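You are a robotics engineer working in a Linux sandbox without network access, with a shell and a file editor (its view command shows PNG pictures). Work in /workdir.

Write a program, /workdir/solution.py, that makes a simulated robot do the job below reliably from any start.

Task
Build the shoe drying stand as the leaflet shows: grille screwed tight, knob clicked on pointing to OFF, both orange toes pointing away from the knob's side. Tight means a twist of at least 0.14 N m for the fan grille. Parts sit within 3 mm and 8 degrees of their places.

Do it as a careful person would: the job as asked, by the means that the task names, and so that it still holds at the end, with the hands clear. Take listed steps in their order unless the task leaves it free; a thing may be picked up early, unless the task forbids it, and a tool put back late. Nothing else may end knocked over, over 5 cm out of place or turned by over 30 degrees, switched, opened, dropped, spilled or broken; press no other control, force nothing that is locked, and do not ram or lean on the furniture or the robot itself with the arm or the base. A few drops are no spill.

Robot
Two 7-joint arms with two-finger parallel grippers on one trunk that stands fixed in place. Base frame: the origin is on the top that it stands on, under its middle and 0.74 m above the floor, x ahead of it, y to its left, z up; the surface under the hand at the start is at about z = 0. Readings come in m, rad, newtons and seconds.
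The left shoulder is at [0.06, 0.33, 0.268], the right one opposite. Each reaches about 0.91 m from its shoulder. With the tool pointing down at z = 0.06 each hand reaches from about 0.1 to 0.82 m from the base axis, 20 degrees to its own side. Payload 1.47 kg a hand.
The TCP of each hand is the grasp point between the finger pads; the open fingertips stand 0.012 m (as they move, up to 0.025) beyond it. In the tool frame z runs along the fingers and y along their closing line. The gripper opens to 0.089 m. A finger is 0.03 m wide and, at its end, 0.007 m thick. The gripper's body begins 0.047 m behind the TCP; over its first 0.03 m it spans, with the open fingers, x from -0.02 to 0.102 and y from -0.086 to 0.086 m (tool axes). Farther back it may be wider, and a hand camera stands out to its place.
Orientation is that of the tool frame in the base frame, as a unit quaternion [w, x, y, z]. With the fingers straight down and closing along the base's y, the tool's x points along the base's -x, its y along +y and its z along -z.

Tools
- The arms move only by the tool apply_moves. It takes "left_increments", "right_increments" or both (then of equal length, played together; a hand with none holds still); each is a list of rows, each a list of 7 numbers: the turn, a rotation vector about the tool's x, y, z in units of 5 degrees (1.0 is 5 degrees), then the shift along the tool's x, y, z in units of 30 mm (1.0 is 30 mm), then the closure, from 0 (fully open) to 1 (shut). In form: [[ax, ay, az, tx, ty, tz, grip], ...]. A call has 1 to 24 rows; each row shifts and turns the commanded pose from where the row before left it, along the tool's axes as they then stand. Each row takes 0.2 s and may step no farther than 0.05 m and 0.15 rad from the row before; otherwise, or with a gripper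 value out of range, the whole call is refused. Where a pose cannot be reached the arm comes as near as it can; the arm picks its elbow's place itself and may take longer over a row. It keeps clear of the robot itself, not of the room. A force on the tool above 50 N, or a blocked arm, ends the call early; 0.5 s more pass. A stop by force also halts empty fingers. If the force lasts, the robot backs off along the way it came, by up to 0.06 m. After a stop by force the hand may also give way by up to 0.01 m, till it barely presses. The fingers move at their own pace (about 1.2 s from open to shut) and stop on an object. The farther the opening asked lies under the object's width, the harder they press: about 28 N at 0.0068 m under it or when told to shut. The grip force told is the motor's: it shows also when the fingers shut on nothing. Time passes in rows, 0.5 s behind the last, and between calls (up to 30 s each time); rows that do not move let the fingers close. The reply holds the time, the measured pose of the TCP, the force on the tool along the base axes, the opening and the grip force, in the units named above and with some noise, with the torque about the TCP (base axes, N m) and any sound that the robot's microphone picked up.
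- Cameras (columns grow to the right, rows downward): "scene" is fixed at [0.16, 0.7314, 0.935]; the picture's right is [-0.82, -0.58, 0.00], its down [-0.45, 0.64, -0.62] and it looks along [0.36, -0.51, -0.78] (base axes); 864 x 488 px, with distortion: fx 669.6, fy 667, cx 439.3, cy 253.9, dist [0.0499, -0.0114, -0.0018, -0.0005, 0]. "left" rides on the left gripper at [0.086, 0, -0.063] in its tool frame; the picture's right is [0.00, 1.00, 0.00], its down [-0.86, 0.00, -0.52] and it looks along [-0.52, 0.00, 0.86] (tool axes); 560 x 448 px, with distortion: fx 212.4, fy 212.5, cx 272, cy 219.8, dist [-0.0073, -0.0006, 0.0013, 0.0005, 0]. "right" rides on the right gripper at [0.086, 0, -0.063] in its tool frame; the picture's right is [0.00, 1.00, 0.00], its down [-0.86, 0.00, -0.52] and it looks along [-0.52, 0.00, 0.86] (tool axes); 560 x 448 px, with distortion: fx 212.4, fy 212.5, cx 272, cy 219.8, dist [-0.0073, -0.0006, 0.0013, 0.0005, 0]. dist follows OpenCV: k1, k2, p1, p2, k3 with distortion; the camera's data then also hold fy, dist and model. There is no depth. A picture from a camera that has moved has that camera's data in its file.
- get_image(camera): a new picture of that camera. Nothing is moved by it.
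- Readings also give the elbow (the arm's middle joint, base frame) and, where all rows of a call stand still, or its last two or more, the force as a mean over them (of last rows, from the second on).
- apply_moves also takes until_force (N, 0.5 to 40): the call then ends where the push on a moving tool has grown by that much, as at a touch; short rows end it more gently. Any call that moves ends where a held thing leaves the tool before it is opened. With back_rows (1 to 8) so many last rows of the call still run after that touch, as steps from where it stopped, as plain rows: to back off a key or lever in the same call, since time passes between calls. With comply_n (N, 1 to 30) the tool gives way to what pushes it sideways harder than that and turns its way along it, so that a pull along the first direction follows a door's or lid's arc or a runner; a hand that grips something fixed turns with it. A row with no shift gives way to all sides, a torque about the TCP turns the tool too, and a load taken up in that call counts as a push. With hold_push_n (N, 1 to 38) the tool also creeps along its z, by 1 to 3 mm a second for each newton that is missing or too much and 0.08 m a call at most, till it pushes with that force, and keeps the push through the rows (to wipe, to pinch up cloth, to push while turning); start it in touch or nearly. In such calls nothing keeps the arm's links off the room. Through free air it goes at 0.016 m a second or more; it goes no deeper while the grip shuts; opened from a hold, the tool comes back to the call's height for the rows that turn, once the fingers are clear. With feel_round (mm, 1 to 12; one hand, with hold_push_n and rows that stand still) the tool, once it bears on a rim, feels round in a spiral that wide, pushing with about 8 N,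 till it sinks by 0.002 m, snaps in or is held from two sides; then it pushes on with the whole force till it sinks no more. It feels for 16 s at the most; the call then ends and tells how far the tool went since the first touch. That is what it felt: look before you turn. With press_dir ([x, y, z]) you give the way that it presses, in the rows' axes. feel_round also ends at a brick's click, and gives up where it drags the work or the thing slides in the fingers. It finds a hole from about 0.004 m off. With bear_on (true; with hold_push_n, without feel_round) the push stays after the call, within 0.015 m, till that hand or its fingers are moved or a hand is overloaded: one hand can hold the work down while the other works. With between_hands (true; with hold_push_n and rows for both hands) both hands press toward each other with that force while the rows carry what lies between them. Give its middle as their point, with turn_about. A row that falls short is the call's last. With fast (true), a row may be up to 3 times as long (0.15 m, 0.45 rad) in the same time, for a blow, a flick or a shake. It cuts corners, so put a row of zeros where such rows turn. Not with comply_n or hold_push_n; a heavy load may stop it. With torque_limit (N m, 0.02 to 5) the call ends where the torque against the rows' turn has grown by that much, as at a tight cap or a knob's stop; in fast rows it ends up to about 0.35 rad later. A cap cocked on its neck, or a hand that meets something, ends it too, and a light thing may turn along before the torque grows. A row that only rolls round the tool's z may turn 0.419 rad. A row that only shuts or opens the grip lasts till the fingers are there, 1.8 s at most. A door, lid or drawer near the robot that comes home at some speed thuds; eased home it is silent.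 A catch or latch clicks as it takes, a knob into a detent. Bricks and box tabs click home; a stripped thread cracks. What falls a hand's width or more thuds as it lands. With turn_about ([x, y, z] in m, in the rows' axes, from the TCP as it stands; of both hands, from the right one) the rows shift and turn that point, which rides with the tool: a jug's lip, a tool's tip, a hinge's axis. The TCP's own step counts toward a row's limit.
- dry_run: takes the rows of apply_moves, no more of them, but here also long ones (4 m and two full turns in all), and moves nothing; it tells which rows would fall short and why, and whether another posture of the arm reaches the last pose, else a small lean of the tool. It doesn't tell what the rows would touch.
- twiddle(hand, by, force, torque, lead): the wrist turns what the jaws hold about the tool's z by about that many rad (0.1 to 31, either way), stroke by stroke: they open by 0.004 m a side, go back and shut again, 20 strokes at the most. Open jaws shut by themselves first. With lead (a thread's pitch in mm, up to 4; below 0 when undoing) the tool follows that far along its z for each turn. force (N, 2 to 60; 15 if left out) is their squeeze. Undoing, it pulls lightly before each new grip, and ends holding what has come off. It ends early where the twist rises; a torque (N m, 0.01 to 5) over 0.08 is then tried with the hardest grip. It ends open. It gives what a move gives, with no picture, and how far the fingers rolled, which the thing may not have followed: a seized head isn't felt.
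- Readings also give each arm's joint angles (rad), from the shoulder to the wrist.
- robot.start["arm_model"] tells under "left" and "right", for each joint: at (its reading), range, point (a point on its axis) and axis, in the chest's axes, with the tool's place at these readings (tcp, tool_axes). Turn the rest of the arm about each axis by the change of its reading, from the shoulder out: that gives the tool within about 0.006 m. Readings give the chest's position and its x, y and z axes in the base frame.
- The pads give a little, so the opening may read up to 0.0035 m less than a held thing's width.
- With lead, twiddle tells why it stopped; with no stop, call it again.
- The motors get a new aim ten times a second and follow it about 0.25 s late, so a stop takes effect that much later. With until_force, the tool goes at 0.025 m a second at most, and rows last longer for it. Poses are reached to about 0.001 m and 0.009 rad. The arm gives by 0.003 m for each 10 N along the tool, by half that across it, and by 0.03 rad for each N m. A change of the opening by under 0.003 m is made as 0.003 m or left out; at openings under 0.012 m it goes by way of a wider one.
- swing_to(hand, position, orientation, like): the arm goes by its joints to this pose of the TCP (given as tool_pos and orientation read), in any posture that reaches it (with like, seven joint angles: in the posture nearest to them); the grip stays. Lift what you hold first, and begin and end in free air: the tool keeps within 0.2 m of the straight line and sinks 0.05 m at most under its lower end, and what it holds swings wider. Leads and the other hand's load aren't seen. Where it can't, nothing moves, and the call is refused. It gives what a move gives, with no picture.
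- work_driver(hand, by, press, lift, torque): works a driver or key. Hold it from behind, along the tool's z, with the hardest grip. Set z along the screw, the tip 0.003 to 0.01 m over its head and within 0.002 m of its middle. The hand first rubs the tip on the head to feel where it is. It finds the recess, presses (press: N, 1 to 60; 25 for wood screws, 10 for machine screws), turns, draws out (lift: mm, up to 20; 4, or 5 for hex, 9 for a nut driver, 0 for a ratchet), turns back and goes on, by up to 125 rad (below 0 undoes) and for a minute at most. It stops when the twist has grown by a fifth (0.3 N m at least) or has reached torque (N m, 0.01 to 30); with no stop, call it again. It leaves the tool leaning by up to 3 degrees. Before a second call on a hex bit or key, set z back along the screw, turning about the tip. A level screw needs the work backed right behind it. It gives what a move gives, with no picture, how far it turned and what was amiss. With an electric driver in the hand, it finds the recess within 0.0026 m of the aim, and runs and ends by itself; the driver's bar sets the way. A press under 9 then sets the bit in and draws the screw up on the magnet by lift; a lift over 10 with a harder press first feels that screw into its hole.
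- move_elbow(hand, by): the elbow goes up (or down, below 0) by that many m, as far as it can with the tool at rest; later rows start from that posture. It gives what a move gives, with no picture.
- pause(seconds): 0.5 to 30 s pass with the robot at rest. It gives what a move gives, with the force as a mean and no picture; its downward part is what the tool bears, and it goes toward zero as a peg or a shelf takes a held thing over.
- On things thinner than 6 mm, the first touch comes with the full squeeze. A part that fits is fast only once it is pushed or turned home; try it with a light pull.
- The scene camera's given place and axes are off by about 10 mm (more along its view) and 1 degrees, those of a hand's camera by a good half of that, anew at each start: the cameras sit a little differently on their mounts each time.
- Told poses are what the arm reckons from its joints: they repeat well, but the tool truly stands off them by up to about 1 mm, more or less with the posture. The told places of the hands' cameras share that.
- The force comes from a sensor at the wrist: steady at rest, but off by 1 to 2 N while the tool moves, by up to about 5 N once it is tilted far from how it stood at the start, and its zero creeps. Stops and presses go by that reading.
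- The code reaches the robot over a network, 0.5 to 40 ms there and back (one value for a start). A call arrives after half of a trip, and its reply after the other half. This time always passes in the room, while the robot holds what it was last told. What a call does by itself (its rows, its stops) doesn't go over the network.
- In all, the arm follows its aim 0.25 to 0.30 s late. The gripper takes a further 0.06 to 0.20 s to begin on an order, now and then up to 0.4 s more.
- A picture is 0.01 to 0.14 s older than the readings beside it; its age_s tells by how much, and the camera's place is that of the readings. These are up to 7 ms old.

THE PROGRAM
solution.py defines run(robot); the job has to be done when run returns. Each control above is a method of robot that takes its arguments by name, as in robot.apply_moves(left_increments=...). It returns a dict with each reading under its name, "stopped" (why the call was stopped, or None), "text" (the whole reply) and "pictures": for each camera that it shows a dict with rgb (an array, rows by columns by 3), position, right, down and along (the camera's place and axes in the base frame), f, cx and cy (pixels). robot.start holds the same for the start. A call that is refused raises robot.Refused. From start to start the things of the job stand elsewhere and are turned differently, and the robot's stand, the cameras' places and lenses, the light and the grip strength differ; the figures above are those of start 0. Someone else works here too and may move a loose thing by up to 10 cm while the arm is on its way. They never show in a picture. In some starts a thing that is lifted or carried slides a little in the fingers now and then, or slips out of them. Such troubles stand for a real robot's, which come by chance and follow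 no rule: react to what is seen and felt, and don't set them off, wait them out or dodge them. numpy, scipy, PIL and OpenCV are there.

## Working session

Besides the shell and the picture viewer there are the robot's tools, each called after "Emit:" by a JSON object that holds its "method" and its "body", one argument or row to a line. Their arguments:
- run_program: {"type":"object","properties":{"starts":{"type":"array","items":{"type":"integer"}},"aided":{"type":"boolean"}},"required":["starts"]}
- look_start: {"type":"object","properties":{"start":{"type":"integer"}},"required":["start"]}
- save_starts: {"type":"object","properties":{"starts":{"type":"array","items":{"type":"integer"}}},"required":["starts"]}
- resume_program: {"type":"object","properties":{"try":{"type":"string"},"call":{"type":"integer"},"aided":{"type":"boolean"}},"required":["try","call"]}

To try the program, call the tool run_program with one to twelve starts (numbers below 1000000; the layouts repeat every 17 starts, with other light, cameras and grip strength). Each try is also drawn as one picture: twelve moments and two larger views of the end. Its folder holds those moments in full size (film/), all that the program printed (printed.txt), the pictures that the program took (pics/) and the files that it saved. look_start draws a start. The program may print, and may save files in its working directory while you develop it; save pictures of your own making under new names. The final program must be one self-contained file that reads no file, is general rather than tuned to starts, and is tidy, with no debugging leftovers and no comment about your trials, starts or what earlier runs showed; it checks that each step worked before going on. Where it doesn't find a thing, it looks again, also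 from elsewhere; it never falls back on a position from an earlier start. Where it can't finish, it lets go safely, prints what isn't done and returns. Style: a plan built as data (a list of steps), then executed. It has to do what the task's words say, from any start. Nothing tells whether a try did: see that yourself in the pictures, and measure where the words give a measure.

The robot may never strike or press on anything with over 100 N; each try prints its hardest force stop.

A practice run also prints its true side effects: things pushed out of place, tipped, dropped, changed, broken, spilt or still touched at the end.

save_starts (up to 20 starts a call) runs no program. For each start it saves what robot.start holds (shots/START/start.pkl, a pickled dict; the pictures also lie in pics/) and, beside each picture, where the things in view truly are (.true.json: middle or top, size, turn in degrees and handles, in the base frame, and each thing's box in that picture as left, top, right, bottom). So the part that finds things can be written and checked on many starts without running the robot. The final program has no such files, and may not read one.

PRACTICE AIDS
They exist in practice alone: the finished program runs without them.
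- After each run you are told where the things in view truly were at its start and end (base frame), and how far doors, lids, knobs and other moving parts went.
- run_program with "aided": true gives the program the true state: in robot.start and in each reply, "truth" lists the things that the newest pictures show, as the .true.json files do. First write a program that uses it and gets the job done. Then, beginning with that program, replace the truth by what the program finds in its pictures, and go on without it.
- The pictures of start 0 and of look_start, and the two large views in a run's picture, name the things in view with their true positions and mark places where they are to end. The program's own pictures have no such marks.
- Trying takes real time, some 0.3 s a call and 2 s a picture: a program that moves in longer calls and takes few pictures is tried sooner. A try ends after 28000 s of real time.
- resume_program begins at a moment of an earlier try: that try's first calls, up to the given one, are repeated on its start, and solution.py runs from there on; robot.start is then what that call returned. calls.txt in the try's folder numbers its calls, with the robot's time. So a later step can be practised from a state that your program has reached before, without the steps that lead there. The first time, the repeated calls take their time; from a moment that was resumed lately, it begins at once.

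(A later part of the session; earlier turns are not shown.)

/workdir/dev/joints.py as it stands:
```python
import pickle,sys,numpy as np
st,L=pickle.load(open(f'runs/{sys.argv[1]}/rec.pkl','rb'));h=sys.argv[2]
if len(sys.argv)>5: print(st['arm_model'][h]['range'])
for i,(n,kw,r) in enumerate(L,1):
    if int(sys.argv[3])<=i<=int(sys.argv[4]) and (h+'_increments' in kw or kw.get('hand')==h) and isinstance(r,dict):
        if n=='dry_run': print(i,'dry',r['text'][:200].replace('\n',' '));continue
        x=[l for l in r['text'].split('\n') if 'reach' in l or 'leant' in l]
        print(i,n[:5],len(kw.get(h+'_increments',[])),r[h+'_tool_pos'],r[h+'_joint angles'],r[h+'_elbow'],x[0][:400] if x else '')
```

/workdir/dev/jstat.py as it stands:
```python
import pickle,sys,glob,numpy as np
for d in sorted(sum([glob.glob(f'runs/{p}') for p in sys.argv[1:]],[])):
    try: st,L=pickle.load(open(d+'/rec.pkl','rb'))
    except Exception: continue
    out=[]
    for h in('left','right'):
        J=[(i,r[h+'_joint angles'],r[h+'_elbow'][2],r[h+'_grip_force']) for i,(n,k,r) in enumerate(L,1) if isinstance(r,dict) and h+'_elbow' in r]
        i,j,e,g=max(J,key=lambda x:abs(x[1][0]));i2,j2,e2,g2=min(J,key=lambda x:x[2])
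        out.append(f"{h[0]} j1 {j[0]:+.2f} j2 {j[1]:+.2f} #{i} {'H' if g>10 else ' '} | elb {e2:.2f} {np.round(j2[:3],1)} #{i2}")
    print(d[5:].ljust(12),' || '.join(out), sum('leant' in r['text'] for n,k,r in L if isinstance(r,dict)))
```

```bash
cd /workdir && python dev/jstat.py '027*'; grep -E "DROP|TROUBLE|found|lost|TAKE|SETDOWN|INSERT|NUDGE|SWING|->" runs/027_start16/trace.txt | cut -c1-130
```

```text
027_start16  l j1 +3.04 j2 -0.92 #809   | elb 0.35 [-0.2  1.1  0.4] #982 || r j1 +2.63 j2 +0.74 #510   | elb 0.23 [-2.3 -1.7  1.9] #263 0
027_start4   l j1 -1.17 j2 -0.59 #142   | elb 0.42 [-0.1  0.9  0.5] #109 || r j1 +1.05 j2 +0.67 #481 H | elb 0.42 [ 0.8  0.9 -0. ] #521 0
TAKE #38 t=62.1 knob right [  0.63  36.36   0.03  -7.28 -18.63 -21.36] cost 0.3
  SETDOWN [  0.45  46.38   0.03  -0.1  -19.76  -0.29]
!!! TROUBLE #49 p16 the right arm stopped in row 3 (right hand): the held thing left the tool
TAKE #61 t=116.0 knob left [  0.6  -31.85   0.03  22.13 -55.77  21.65] cost 2.6
  SETDOWN [  0.47 -46.38   0.03   0.85  29.99  -1.62]
TAKE #87 t=180.5 long duct left [  0.52 -20.61   0.08  -0.     0.   -27.45] cost 0.0
  SETDOWN [  0.57 -53.22   0.08  -0.03   0.11  -6.78]
TAKE #106 t=230.6 base left [  0.66 -24.1    0.08  -0.     0.    -5.9 ] cost 0.1
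TAKE #117 t=249.0 base left [  0.58 -25.9    0.08  -0.     0.    -4.1 ] cost 0.0
TAKE #128 t=264.2 nozzle right [ 0.56  0.55  0.05 -0.   -0.   44.16] cost 0.0
  SETDOWN [  0.36  12.06   0.05  -0.41   0.06 -42.06]
TAKE #149 t=297.5 paddle right [  0.82   9.97   0.06   1.47 -29.96   2.8 ] cost 1.9
  SETDOWN [  0.48  56.78   0.06   1.66 -30.1    3.23]
!!! TROUBLE #163 p40 the right arm stopped in row 1 (right hand): the held thing left the tool
  SWING right [0.019, -0.049, 0.145, 1.66, 0.012, 1.527, -0.059]
     -> [0.021, -0.051, 0.148, 1.663, 0.01, 1.527, -0.058] [ 0.46 10.1   0.38  0.11 -0.12  2.76]
TAKE #179 t=351.1 paddle right [  0.47  65.1    0.03   0.     0.   -99.65] cost 1.6
  SETDOWN [ 0.48 56.74  0.03  0.   -0.    3.26]
TAKE #209 t=433.6 filter left [  0.73  -4.35   0.05  -4.59  -8.88 -27.34] cost 0.4
  SETDOWN [  0.32 -14.3    0.05   2.2   -9.48  14.32]
TAKE #228 t=488.9 knob right [  0.44  46.45   0.03  -1.52 -59.98  -1.45] cost 2.9
  SETDOWN [ 0.42 44.69  0.03 -7.61 29.02 15.4 ]
TAKE #256 t=539.8 long duct right [  0.86  17.28   0.08 -25.71 -54.21 -25.38] cost 5.3
  SETDOWN [  0.58   0.27   0.08  15.11 -57.99  14.7 ]
!!! TROUBLE #266 p61 the right arm stopped in row 3 (right hand): the held thing left the tool
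  SWING right [-1.499, -0.48, 1.302, 1.628, 0.459, 1.644, 0.094]
     -> [0.119, -0.045, 0.054, 1.656, 0.002, 1.534, 0.463] [  0.46   9.97   0.38  -0.07   0.14 -26.52]
TAKE #279 t=606.7 paddle right [  0.47  56.48   0.03   4.84 -59.8    4.63] cost 3.1
  SETDOWN [  0.48  56.16   0.06 -22.    32.81  33.84]
!!! TROUBLE #292 p67 the fan wheel is not where it was
  SETDOWN [  0.54  55.27   0.06 -35.72  16.86  64.73]
  SWING right [-1.325, -0.274, 1.297, 1.651, 0.265, 1.566, -1.342]
     -> [0.12, -0.045, 0.052, 1.656, 0.005, 1.532, -1.133] [ 0.46  9.99  0.38  0.2   0.11 64.73]
  SWING left [-1.419, 0.318, 1.836, 1.646, -0.312, 1.583, -1.84]
     -> [0.143, -0.047, 0.03, 1.658, 0.0, 1.531, -2.089] [   0.46   -9.99    0.38    0.09    0.07 -119.6 ]
TAKE #360 t=754.4 knob left [  0.48 -53.11   0.03  -9.08  -4.18 -65.28] cost 0.2
  SETDOWN [  0.46 -50.56   0.03   3.51  -9.36  20.56]
TAKE #389 t=812.3 long duct right [  0.86  17.32   0.08 -18.14 -46.59 -21.27] cost 5.3
  SETDOWN [  0.44  57.32   0.08  15.31 -47.65  17.47]
TAKE #407 t=864.9 fan wheel right [ 0.58 53.54  0.05 -0.   -0.    6.46] cost 0.5
  INSERT fan wheel [ 0.65 41.23  0.1   0.04  0.23 21.12] home z=0.0999
  SWING right [-1.532, -0.532, 1.288, 1.627, 0.515, 1.672, -0.791]
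     -> [0.136, -0.045, 0.037, 1.655, 0.003, 1.532, -0.386] [ 0.46  9.97  0.38  0.23  0.02 21.94]
TAKE #450 t=938.9 grille right [ 0.53 20.67  0.03 -0.   -0.   24.33] cost 0.2
  INSERT grille [ 0.64 41.26  0.1  -0.17 -0.19  7.28] home z=0.0986
TAKE #474 t=972.4 grille left [  0.54 -25.97   0.11  -0.     0.   -64.03] cost 0.5
TAKE #490 t=1045.8 knob right [  0.42  44.74   0.04  28.97   7.8  -74.93] cost 2.7
  SETDOWN [  0.43  46.58   0.02  -4.79 -59.81  -4.58]
  SWING right [2.632, 0.744, -2.44, 2.231, -1.981, -0.895, 2.053]
     -> [0.157, -0.045, 0.019, 1.658, 0.0, 1.532, -0.033] [ 0.46 10.06  0.38 -0.11  0.12  1.99]
TAKE #522 t=1108.5 knob right [  0.46  46.3    0.03   0.     0.   -91.3 ] cost 0.1
  INSERT knob [ 0.59 36.95  0.08 -0.03  0.11 79.93] home z=0.0826
TAKE #551 t=1180.7 filter left [  0.33 -14.29   0.05  -0.    -0.    14.59] cost 0.0
  INSERT filter [  0.51 -18.7    0.11  -0.07   0.22  18.91] home z=0.1058
TAKE #576 t=1218.5 long duct left [  0.37 -49.32   0.08  -0.    -0.    20.58] cost 0.0
  INSERT front long duct [  0.49 -12.45   0.13   0.36   0.05  12.54] home z=0.1338
TAKE #598 t=1244.4 long duct right [ 0.4  30.99  0.08 -0.    0.   -0.51] cost 0.0
  INSERT front long duct [  0.56  31.68   0.13   0.24   0.08 -31.41] home z=0.1335
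TAKE #624 t=1279.7 long duct left [ 0.61 -2.5   0.08 -0.   -0.   50.96] cost 0.0
  SWING right [-1.414, -0.372, 1.307, 1.649, 0.367, 1.59, 0.258]
     -> [0.094, -0.052, 0.075, 1.663, 0.007, 1.525, 0.548] [  0.46   9.97   0.38   0.17  -0.19 -31.64]
  INSERT rear long duct [  0.59 -17.08   0.13  -0.    -0.    17.2 ] home z=0.1344
TAKE #651 t=1319.0 long duct right [  0.51  12.36   0.08  -0.     0.   -36.9 ] cost 0.0
  INSERT rear long duct [  0.67  32.79   0.13  -0.08  -0.22 -32.76] home z=0.1334
TAKE #675 t=1354.8 short duct left [ 0.55 11.45  0.06 -0.    0.   -9.53] cost 0.0
  INSERT short duct [  0.59 -17.2    0.19  -0.14   0.08  17.33] home z=0.1895
TAKE #698 t=1392.1 short duct right [ 0.69  8.25  0.06 -0.   -0.   36.39] cost 0.3
  INSERT short duct [  0.67  32.85   0.19  -0.02  -0.16 -32.75] home z=0.1897
!!! TROUBLE #712 p145 the right arm stopped in row 5 (right hand): the held thing left the tool
TAKE #722 t=1434.5 short duct right [  0.68  13.83   0.03  -8.97  -4.42 -63.78] cost 0.2
  SETDOWN [ 0.44 44.23  0.03  2.72 -9.62 15.77]
TAKE #751 t=1495.8 short duct right [ 0.45 44.57  0.03 -7.97 28.92 15.41] cost 0.6
!!! TROUBLE #760 p156 the fingers did not shut rightly on the short duct
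TAKE #769 t=1536.7 short duct left [  0.38 -47.82   0.03  -0.     0.   -54.56] cost 0.0
  SETDOWN [  0.47 -52.53   0.03  -0.     0.    -7.47]
TAKE #800 t=1606.1 short duct left [  0.46 -52.4    0.03  -7.03 -49.5   -8.08] cost 1.6
  SETDOWN [  0.48 -51.07   0.05   6.21  39.52  -8.93]
TAKE #830 t=1671.9 short duct left [  0.46 -50.83   0.06  -0.     0.    -9.72] cost 0.0
  INSERT short duct [  0.64 -27.86   0.19   0.1   -0.06  27.96] home z=0.1899
TAKE #853 t=1718.9 nozzle left [  0.63  10.2    0.05   0.    -0.   109.63] cost 0.2
  INSERT nozzle [  0.59 -17.03   0.24  -0.32  -0.18  17.02] home z=0.2377
TAKE #874 t=1748.7 nozzle left [   0.68  -59.1     0.05    0.      0.   -150.84] cost 0.9
  INSERT nozzle [  0.64 -27.7    0.24   0.01   0.16  28.  ] home z=0.2385
!!! TROUBLE #887 p182 the left arm stopped in row 7 (left hand): the held thing left the tool
TAKE #900 t=1793.7 nozzle right [  0.59  14.18   0.03  30.97 -39.25  38.27] cost 2.8
  SETDOWN [ 0.38 21.23  0.05 -6.1  39.53  8.77]
TAKE #926 t=1863.0 nozzle left [  0.64 -57.45   0.05  -0.     0.    -2.02] cost 0.0
  INSERT nozzle [   0.64  -27.7     0.24    0.      0.   -151.99] home z=0.2386
TAKE #950 t=1929.3 paddle left [  0.39 -36.28   0.07  -0.    -0.    66.11] cost 0.0
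  INSERT paddle [  0.6  -37.51   0.2    0.11   0.04 -52.2 ] home z=0.2037
TAKE #972 t=1961.3 paddle left [ 0.71  1.59  0.07 -0.    0.   -0.97] cost 0.7
  INSERT paddle [  0.49 -12.58   0.2   -0.14   0.09 -77.46] home z=0.2043
```

View /workdir/runs/027_start16/film.png

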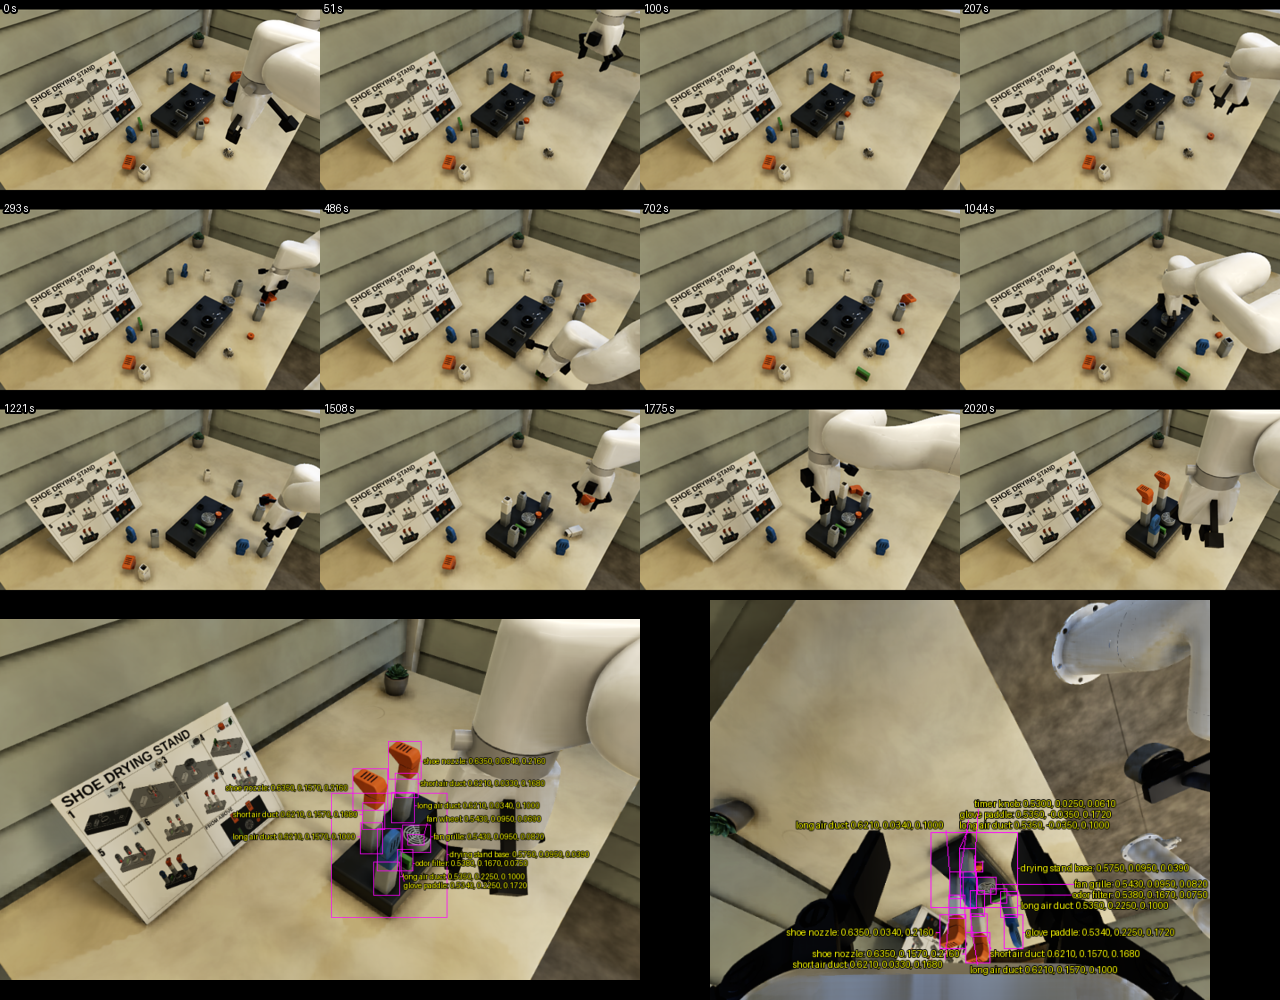

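```bash
cd /workdir && python dev/joints.py 027_start16 left 760 835 r | cut -c1-170
```

```text
[[-3.05433, 3.05433], [-2.02458, 2.05949], [-3.05433, 3.05433], [-0.05236, 3.15905], [-3.05433, 3.05433], [-1.65806, 3.10669], [-3.05433, 3.05433]]
772 dry every row is in reach
773 dry every row is in reach
774 apply 13 [0.3979, 0.3804, 0.3608] [0.143, -0.469, -0.216, 2.096, -0.099, 1.504, -0.222] [-0.0239, 0.354, 0.5521] 
775 apply 13 [0.3176, 0.0458, 0.3611] [0.67, -0.314, 0.136, 1.976, 0.038, 1.482, -0.991] [0.0229, 0.3502, 0.5631] 
776 apply 7 [0.3179, 0.043, 0.0819] [0.66, -0.021, 0.176, 2.539, 0.019, 0.618, -0.965] [0.0901, 0.295, 0.5621] 
777 apply 1 [0.3176, 0.0432, 0.0827] [0.66, -0.023, 0.176, 2.541, 0.019, 0.621, -0.967] [0.0901, 0.295, 0.5621] 
779 apply 6 [0.3179, 0.0449, 0.0318] [0.658, 0.126, 0.171, 2.564, -0.052, 0.454, -0.913] [0.1242, 0.269, 0.5521] 
780 apply 1 [0.3178, 0.045, 0.0319] [0.658, 0.126, 0.173, 2.564, -0.052, 0.454, -0.92] [0.1242, 0.269, 0.5521] 
781 apply 2 [0.3178, 0.0444, 0.0516] [0.653, 0.065, 0.182, 2.559, -0.026, 0.518, -0.939] [0.1102, 0.2798, 0.5569] 
782 apply 3 [0.3186, 0.0446, 0.1499] [0.649, -0.176, 0.183, 2.47, 0.042, 0.846, -0.991] [0.054, 0.3232, 0.5659] 
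783 apply 6 [0.3464, -0.0443, 0.1492] [0.663, 0.103, 0.26, 2.161, -0.037, 0.88, -0.098] [0.115, 0.2698, 0.554] 
784 apply 3 [0.3457, -0.0433, 0.0663] [0.745, 0.258, 0.173, 2.236, -0.077, 0.649, -0.072] [0.1459, 0.2389, 0.5381] 
786 apply 3 [0.3467, -0.0439, 0.0397] [0.75, 0.323, 0.166, 2.241, -0.098, 0.583, -0.056] [0.1579, 0.227, 0.5291] 
787 apply 7 [0.3468, -0.0443, 0.0318] [0.75, 0.346, 0.164, 2.234, -0.106, 0.572, -0.059] [0.1629, 0.2231, 0.5261] 
788 apply 1 [0.3467, -0.0443, 0.0317] [0.75, 0.346, 0.164, 2.234, -0.106, 0.572, -0.059] [0.1629, 0.2231, 0.5261] 
789 apply 3 [0.3466, -0.0432, 0.0825] [0.731, 0.227, 0.187, 2.22, -0.068, 0.705, -0.089] [0.1401, 0.2449, 0.5419] 
790 apply 7 [0.3482, -0.0419, 0.3592] [0.693, -0.019, 0.216, 1.684, 0.002, 1.48, -0.143] [0.0879, 0.2919, 0.562] 
791 apply 21 [0.1852, 0.601, 0.3599] [-0.302, -0.747, -0.531, 2.182, -0.347, 1.628, 0.269] [-0.1061, 0.306, 0.514] 
803 dry every row is in reach
804 dry every row is in reach
805 apply 21 [0.3422, -0.0342, 0.3585] [1.056, -0.59, -0.15, 2.602, 0.166, 0.265, -0.298] [0.0081, 0.4381, 0.54] 
806 apply 7 [0.3419, -0.0345, 0.0862] [3.009, -0.564, -2.128, 2.805, 0.161, -0.841, -0.625] [0.244, 0.3098, 0.501] 
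807 apply 1 [0.3418, -0.0343, 0.0861] [3.009, -0.562, -2.128, 2.806, 0.166, -0.84, -0.625] [0.244, 0.3089, 0.5009] 
809 apply 6 [0.3401, -0.0345, 0.0334] [3.04, -0.922, -2.178, 2.728, 0.204, -1.023, -0.908] [0.314, 0.312, 0.4211] 
810 apply 1 [0.3408, -0.0342, 0.0336] [3.037, -0.918, -2.176, 2.728, 0.202, -1.018, -0.908] [0.3142, 0.313, 0.4219] 
811 apply 2 [0.3408, -0.0347, 0.0539] [2.964, -0.88, -2.066, 2.752, 0.284, -0.979, -0.948] [0.3062, 0.327, 0.4361] 
812 apply 3 [0.3404, -0.0352, 0.1712] [2.325, -0.45, -1.283, 2.815, 0.583, -0.538, -0.843] [0.1751, 0.379, 0.538] 
813 apply 13 [0.3592, -0.0397, 0.1724] [0.787, 0.7, 0.225, 1.246, -0.182, 1.909, -0.037] [0.213, 0.1599, 0.4591] 
814 apply 3 [0.3585, -0.0395, 0.0891] [0.78, 0.784, 0.218, 1.353, -0.19, 1.723, -0.01] [0.2249, 0.1511, 0.439] 
816 apply 3 [0.3571, -0.0383, 0.0638] [0.771, 0.784, 0.22, 1.422, -0.194, 1.625, -0.007] [0.226, 0.1519, 0.4403] 
817 apply 7 [0.3576, -0.0381, 0.0556] [0.771, 0.787, 0.22, 1.438, -0.201, 1.597, -0.009] [0.2269, 0.1519, 0.438] 
818 apply 1 [0.3576, -0.0381, 0.0555] [0.771, 0.787, 0.22, 1.438, -0.201, 1.597, -0.009] [0.2269, 0.1519, 0.438] 
819 apply 4 [0.3577, -0.0376, 0.1349] [0.766, 0.679, 0.232, 1.382, -0.183, 1.758, -0.028] [0.213, 0.1661, 0.464] 
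820 apply 6 [0.3487, -0.0254, 0.3587] [0.834, 0.677, 0.234, 0.728, -0.206, 2.405, -0.089] [0.201, 0.1559, 0.4641] 
821 apply 20 [0.1858, 0.6016, 0.3581] [-0.394, -0.709, -0.483, 2.189, -0.302, 1.604, 0.188] [-0.0929, 0.2928, 0.5211] 
833 dry every row is in reach
834 dry every row is in reach
835 apply 20 [0.3519, -0.0263, 0.3592] [0.546, -0.056, 0.328, 1.723, 0.014, 1.475, -0.183] [0.0799, 0.2979, 0.563] 
```

```bash
cd /workdir && python dev/joints.py 027_start16 right 225 275 | cut -c1-170; python dev/joints.py 026_start16 right 380 410 | cut -c1-170
```

```text
231 dry every row is in reach
232 dry every row is in reach
233 apply 19 [0.3644, -0.0087, 0.3616] [0.412, -0.721, 0.527, 2.676, 1.15, 0.145, -0.838] [-0.097, -0.3699, 0.518] 
234 apply 8 [0.3653, -0.0073, 0.0681] [1.477, 0.766, -0.639, 2.8, -0.052, -1.339, 0.483] [0.113, -0.1, 0.45] 
235 apply 1 [0.3654, -0.0073, 0.068] [1.475, 0.766, -0.639, 2.8, -0.052, -1.339, 0.482] [0.113, -0.1, 0.45] 
237 apply 5 [0.364, -0.0099, 0.0285] [1.438, 0.944, -0.56, 2.726, 0.019, -1.424, 0.525] [0.123, -0.0727, 0.4039] 
238 apply 1 [0.364, -0.0099, 0.0285] [1.438, 0.944, -0.56, 2.726, 0.019, -1.424, 0.525] [0.123, -0.0727, 0.4039] 
239 apply 2 [0.3635, -0.0094, 0.0485] [1.457, 0.855, -0.595, 2.77, -0.012, -1.386, 0.501] [0.1181, -0.0848, 0.4271] 
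240 apply 3 [0.3636, -0.0102, 0.1468] [1.674, 0.29, -0.874, 2.936, -0.091, -1.037, 0.253] [0.088, -0.211, 0.5392] 
241 apply 13 [0.3595, -0.0326, 0.1472] [0.213, 0.445, 0.728, 1.805, -0.325, 1.545, 0.014] [0.2109, -0.2621, 0.516] 
242 apply 3 [0.3593, -0.0337, 0.0612] [0.253, 0.585, 0.661, 1.876, -0.407, 1.363, 0.08] [0.242, -0.2502, 0.49] 
244 apply 3 [0.3601, -0.0336, 0.0354] [0.271, 0.635, 0.635, 1.881, -0.436, 1.312, 0.098] [0.252, -0.2441, 0.479] 
245 apply 7 [0.3592, -0.0332, 0.0291] [0.283, 0.648, 0.628, 1.881, -0.45, 1.304, 0.106] [0.254, -0.2419, 0.476] 
246 apply 1 [0.3592, -0.0332, 0.0291] [0.283, 0.648, 0.628, 1.881, -0.45, 1.304, 0.106] [0.254, -0.2419, 0.476] 
247 apply 3 [0.359, -0.0336, 0.083] [0.257, 0.538, 0.667, 1.869, -0.384, 1.403, 0.061] [0.2309, -0.2522, 0.499] 
248 apply 3 [0.3609, -0.0334, 0.2] [0.236, 0.372, 0.709, 1.728, -0.278, 1.665, -0.028] [0.192, -0.263, 0.5272] 
249 apply 18 [0.3496, -0.0494, 0.1991] [0.007, -0.246, 0.723, 2.32, 0.195, 1.023, -2.515] [0.0271, -0.2959, 0.5619] 
251 apply 13 [0.3495, -0.0496, 0.2003] [-0.227, -0.33, 0.932, 2.32, 0.305, 1.044, -1.028] [0.0059, -0.2739, 0.5548] 
253 apply 13 [0.3495, -0.0495, 0.2003] [-0.545, -0.557, 1.171, 2.295, 0.565, 1.15, 0.328] [-0.0332, -0.2169, 0.5281] 
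255 apply 13 [0.3494, -0.0494, 0.2003] [-0.749, -0.897, 1.234, 2.258, 0.848, 1.372, 1.677] [-0.066, -0.1448, 0.4641] 
257 dry every row is in reach
258 dry every row is in reach
259 apply 15 [0.8834, -0.0749, 0.2011] [-2.3, -1.412, 1.93, 0.894, 0.862, 0.377, 0.41] [0.291, -0.1449, 0.2958] 
260 apply 2 [0.8837, -0.0745, 0.1449] [-2.318, -1.51, 1.936, 0.867, 0.873, 0.319, 0.463] [0.295, -0.1482, 0.2669] 
261 apply 1 [0.8836, -0.0743, 0.1445] [-2.318, -1.51, 1.936, 0.867, 0.873, 0.319, 0.463] [0.295, -0.1482, 0.2669] 
263 apply 7 [0.8797, -0.071, 0.0766] [-2.349, -1.651, 1.885, 0.787, 0.853, 0.295, 0.618] [0.3001, -0.1579, 0.2282] 
264 apply 1 [0.8796, -0.0708, 0.0766] [-2.347, -1.651, 1.885, 0.787, 0.855, 0.295, 0.616] [0.3001, -0.1579, 0.2282] 
265 apply 2 [0.8797, -0.0716, 0.0963] [-2.328, -1.607, 1.901, 0.826, 0.864, 0.302, 0.571] [0.2971, -0.1519, 0.2401] 
266 apply 3 [0.8796, -0.071, 0.1948] [-2.281, -1.429, 1.904, 0.904, 0.866, 0.386, 0.442] [0.288, -0.1411, 0.2923] 
267 apply 1 [0.8798, -0.0714, 0.1946] [-2.281, -1.429, 1.904, 0.904, 0.866, 0.386, 0.442] [0.288, -0.1411, 0.2923] 
268 apply 5 [0.8689, -0.0748, 0.3793] [-2.363, -1.194, 1.822, 0.689, 0.787, 0.707, 0.408] [0.293, -0.1712, 0.3639] 
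269 apply 10 [0.5126, -0.2502, 0.3811] [-1.499, -0.48, 1.302, 1.628, 0.459, 1.644, 0.094] [0.1019, -0.204, 0.5338] 
270 swing 0 [0.5128, -0.2504, 0.3802] [0.119, -0.045, 0.054, 1.656, 0.002, 1.534, 0.463] [0.0978, -0.3232, 0.5629] 
271 apply 15 [0.6372, -0.1474, 0.3805] [0.319, 0.613, -0.028, 0.742, 0.019, 1.785, 2.351] [0.2609, -0.2649, 0.4781] 
272 apply 5 [0.7189, -0.1225, 0.201] [0.319, 0.93, -0.037, 0.73, 0.031, 1.48, 2.342] [0.313, -0.2478, 0.4008] 
274 apply 13 [0.7185, -0.122, 0.2011] [0.241, 0.942, 0.169, 0.714, -0.138, 1.494, 0.836] [0.3179, -0.2581, 0.398] 
380 dry every row is in reach
381 apply 15 [0.6669, -0.4503, 0.3612] [2.552, -0.873, -1.916, 0.663, -0.873, 1.925, 0.035] [0.2839, -0.4201, 0.443] 
382 apply 6 [0.676, -0.4484, 0.145] [2.208, -1.026, -1.899, 1.37, -0.96, 1.401, 0.237] [0.254, -0.5091, 0.4052] 
383 apply 1 [0.676, -0.4483, 0.1449] [2.208, -1.026, -1.899, 1.37, -0.96, 1.401, 0.237] [0.254, -0.5091, 0.4052] 
385 apply 7 [0.6756, -0.4512, 0.0827] [2.211, -1.094, -1.967, 1.426, -1.03, 1.299, 0.304] [0.26, -0.517, 0.384] 
386 apply 1 [0.6755, -0.4511, 0.0825] [2.211, -1.094, -1.967, 1.428, -1.03, 1.297, 0.312] [0.2601, -0.5169, 0.3849] 
388 apply 2 [0.6761, -0.4515, 0.1033] [2.21, -1.07, -1.946, 1.41, -1.007, 1.332, 0.3] [0.2581, -0.5151, 0.392] 
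389 apply 3 [0.6751, -0.4519, 0.1991] [2.232, -0.965, -1.868, 1.279, -0.916, 1.508, 0.243] [0.2531, -0.4959, 0.422] 
390 apply 13 [0.6412, -0.0151, 0.2023] [3.06, -1.215, -1.6, 0.997, -1.258, 1.74, 0.918] [0.3389, -0.3002, 0.3691] right hand out of reach, approached as far as the arm ca
391 apply 2 [0.641, -0.0163, 0.2071] [3.06, -1.206, -1.6, 0.993, -1.253, 1.745, 0.913] [0.338, -0.2999, 0.371] right hand out of reach, approached as far as the arm can: 
392 apply 1 [0.6416, -0.0171, 0.2114] [3.065, -1.201, -1.599, 0.979, -1.251, 1.752, 0.906] [0.3368, -0.2991, 0.3721] right hand out of reach, approached as far as the arm
393 apply 2 [0.6413, -0.0186, 0.2161] [3.067, -1.194, -1.597, 0.972, -1.246, 1.761, 0.911] [0.3361, -0.298, 0.3749] right hand out of reach, approached as far as the arm 
394 apply 1 [0.6418, -0.0191, 0.2197] [3.06, -1.169, -1.63, 0.981, -1.21, 1.738, 0.906] [0.334, -0.3002, 0.38] right hand out of reach, approached as far as the arm can: 
395 apply 2 [0.6418, -0.0202, 0.2249] [3.06, -1.162, -1.627, 0.974, -1.206, 1.745, 0.902] [0.3332, -0.3002, 0.382] right hand out of reach, approached as far as the arm c
396 apply 1 [0.6421, -0.0205, 0.2287] [3.067, -1.157, -1.628, 0.96, -1.204, 1.752, 0.897] [0.3331, -0.2978, 0.3831] right hand out of reach, approached as far as the arm 
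397 apply 2 [0.6421, -0.0225, 0.233] [3.068, -1.154, -1.623, 0.948, -1.196, 1.761, 0.897] [0.3321, -0.2981, 0.3841] right hand out of reach, approached as far as the arm 
398 apply 1 [0.6421, -0.0221, 0.236] [3.058, -1.15, -1.618, 0.96, -1.196, 1.754, 0.902] [0.3321, -0.2998, 0.386] right hand out of reach, approached as far as the arm can
399 apply 2 [0.6408, -0.0232, 0.2402] [3.056, -1.143, -1.616, 0.96, -1.192, 1.761, 0.901] [0.331, -0.3, 0.3872] right hand out of reach, approached as far as the arm can:
400 apply 1 [0.6418, -0.0239, 0.243] [3.063, -1.14, -1.616, 0.946, -1.19, 1.766, 0.895] [0.3308, -0.2989, 0.3879] right hand out of reach, approached as far as the arm ca
401 apply 2 [0.641, -0.0234, 0.2457] [3.068, -1.136, -1.616, 0.939, -1.189, 1.772, 0.894] [0.33, -0.2971, 0.389] right hand out of reach, approached as far as the arm can
402 apply 1 [0.6415, -0.0252, 0.2501] [3.056, -1.129, -1.611, 0.946, -1.187, 1.768, 0.894] [0.329, -0.2999, 0.3911] right hand out of reach, approached as far as the arm 
403 apply 2 [0.6408, -0.0262, 0.2545] [3.058, -1.124, -1.609, 0.941, -1.183, 1.775, 0.892] [0.3289, -0.2999, 0.3928] right hand out of reach, approached as far as the arm
404 apply 1 [0.6407, -0.0261, 0.2562] [3.063, -1.121, -1.609, 0.934, -1.183, 1.78, 0.888] [0.3281, -0.2989, 0.3941] right hand out of reach, approached as far as the arm 
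405 apply 2 [0.6407, -0.026, 0.2604] [3.072, -1.117, -1.609, 0.918, -1.182, 1.787, 0.883] [0.327, -0.2958, 0.3951] right hand out of reach, approached as far as the arm c
406 apply 1 [0.6402, -0.0276, 0.2643] [3.054, -1.11, -1.602, 0.937, -1.178, 1.78, 0.897] [0.3268, -0.3009, 0.3968] right hand out of reach, approached as far as the arm c
407 apply 2 [0.6396, -0.0283, 0.2672] [3.054, -1.105, -1.6, 0.934, -1.175, 1.785, 0.895] [0.3259, -0.301, 0.398] right hand out of reach, approached as far as the arm can
408 apply 1 [0.6398, -0.0289, 0.2709] [3.063, -1.101, -1.602, 0.918, -1.175, 1.794, 0.89] [0.325, -0.2979, 0.3991] right hand out of reach, approached as far as the arm c
409 apply 14 [0.6405, -0.0294, 0.135] [2.904, -1.257, -1.677, 1.246, -1.246, 1.543, 0.998] [0.3449, -0.345, 0.3529] 
410 apply 1 [0.6404, -0.0293, 0.1349] [2.904, -1.257, -1.677, 1.246, -1.246, 1.543, 0.998] [0.3449, -0.345, 0.3529] 
```

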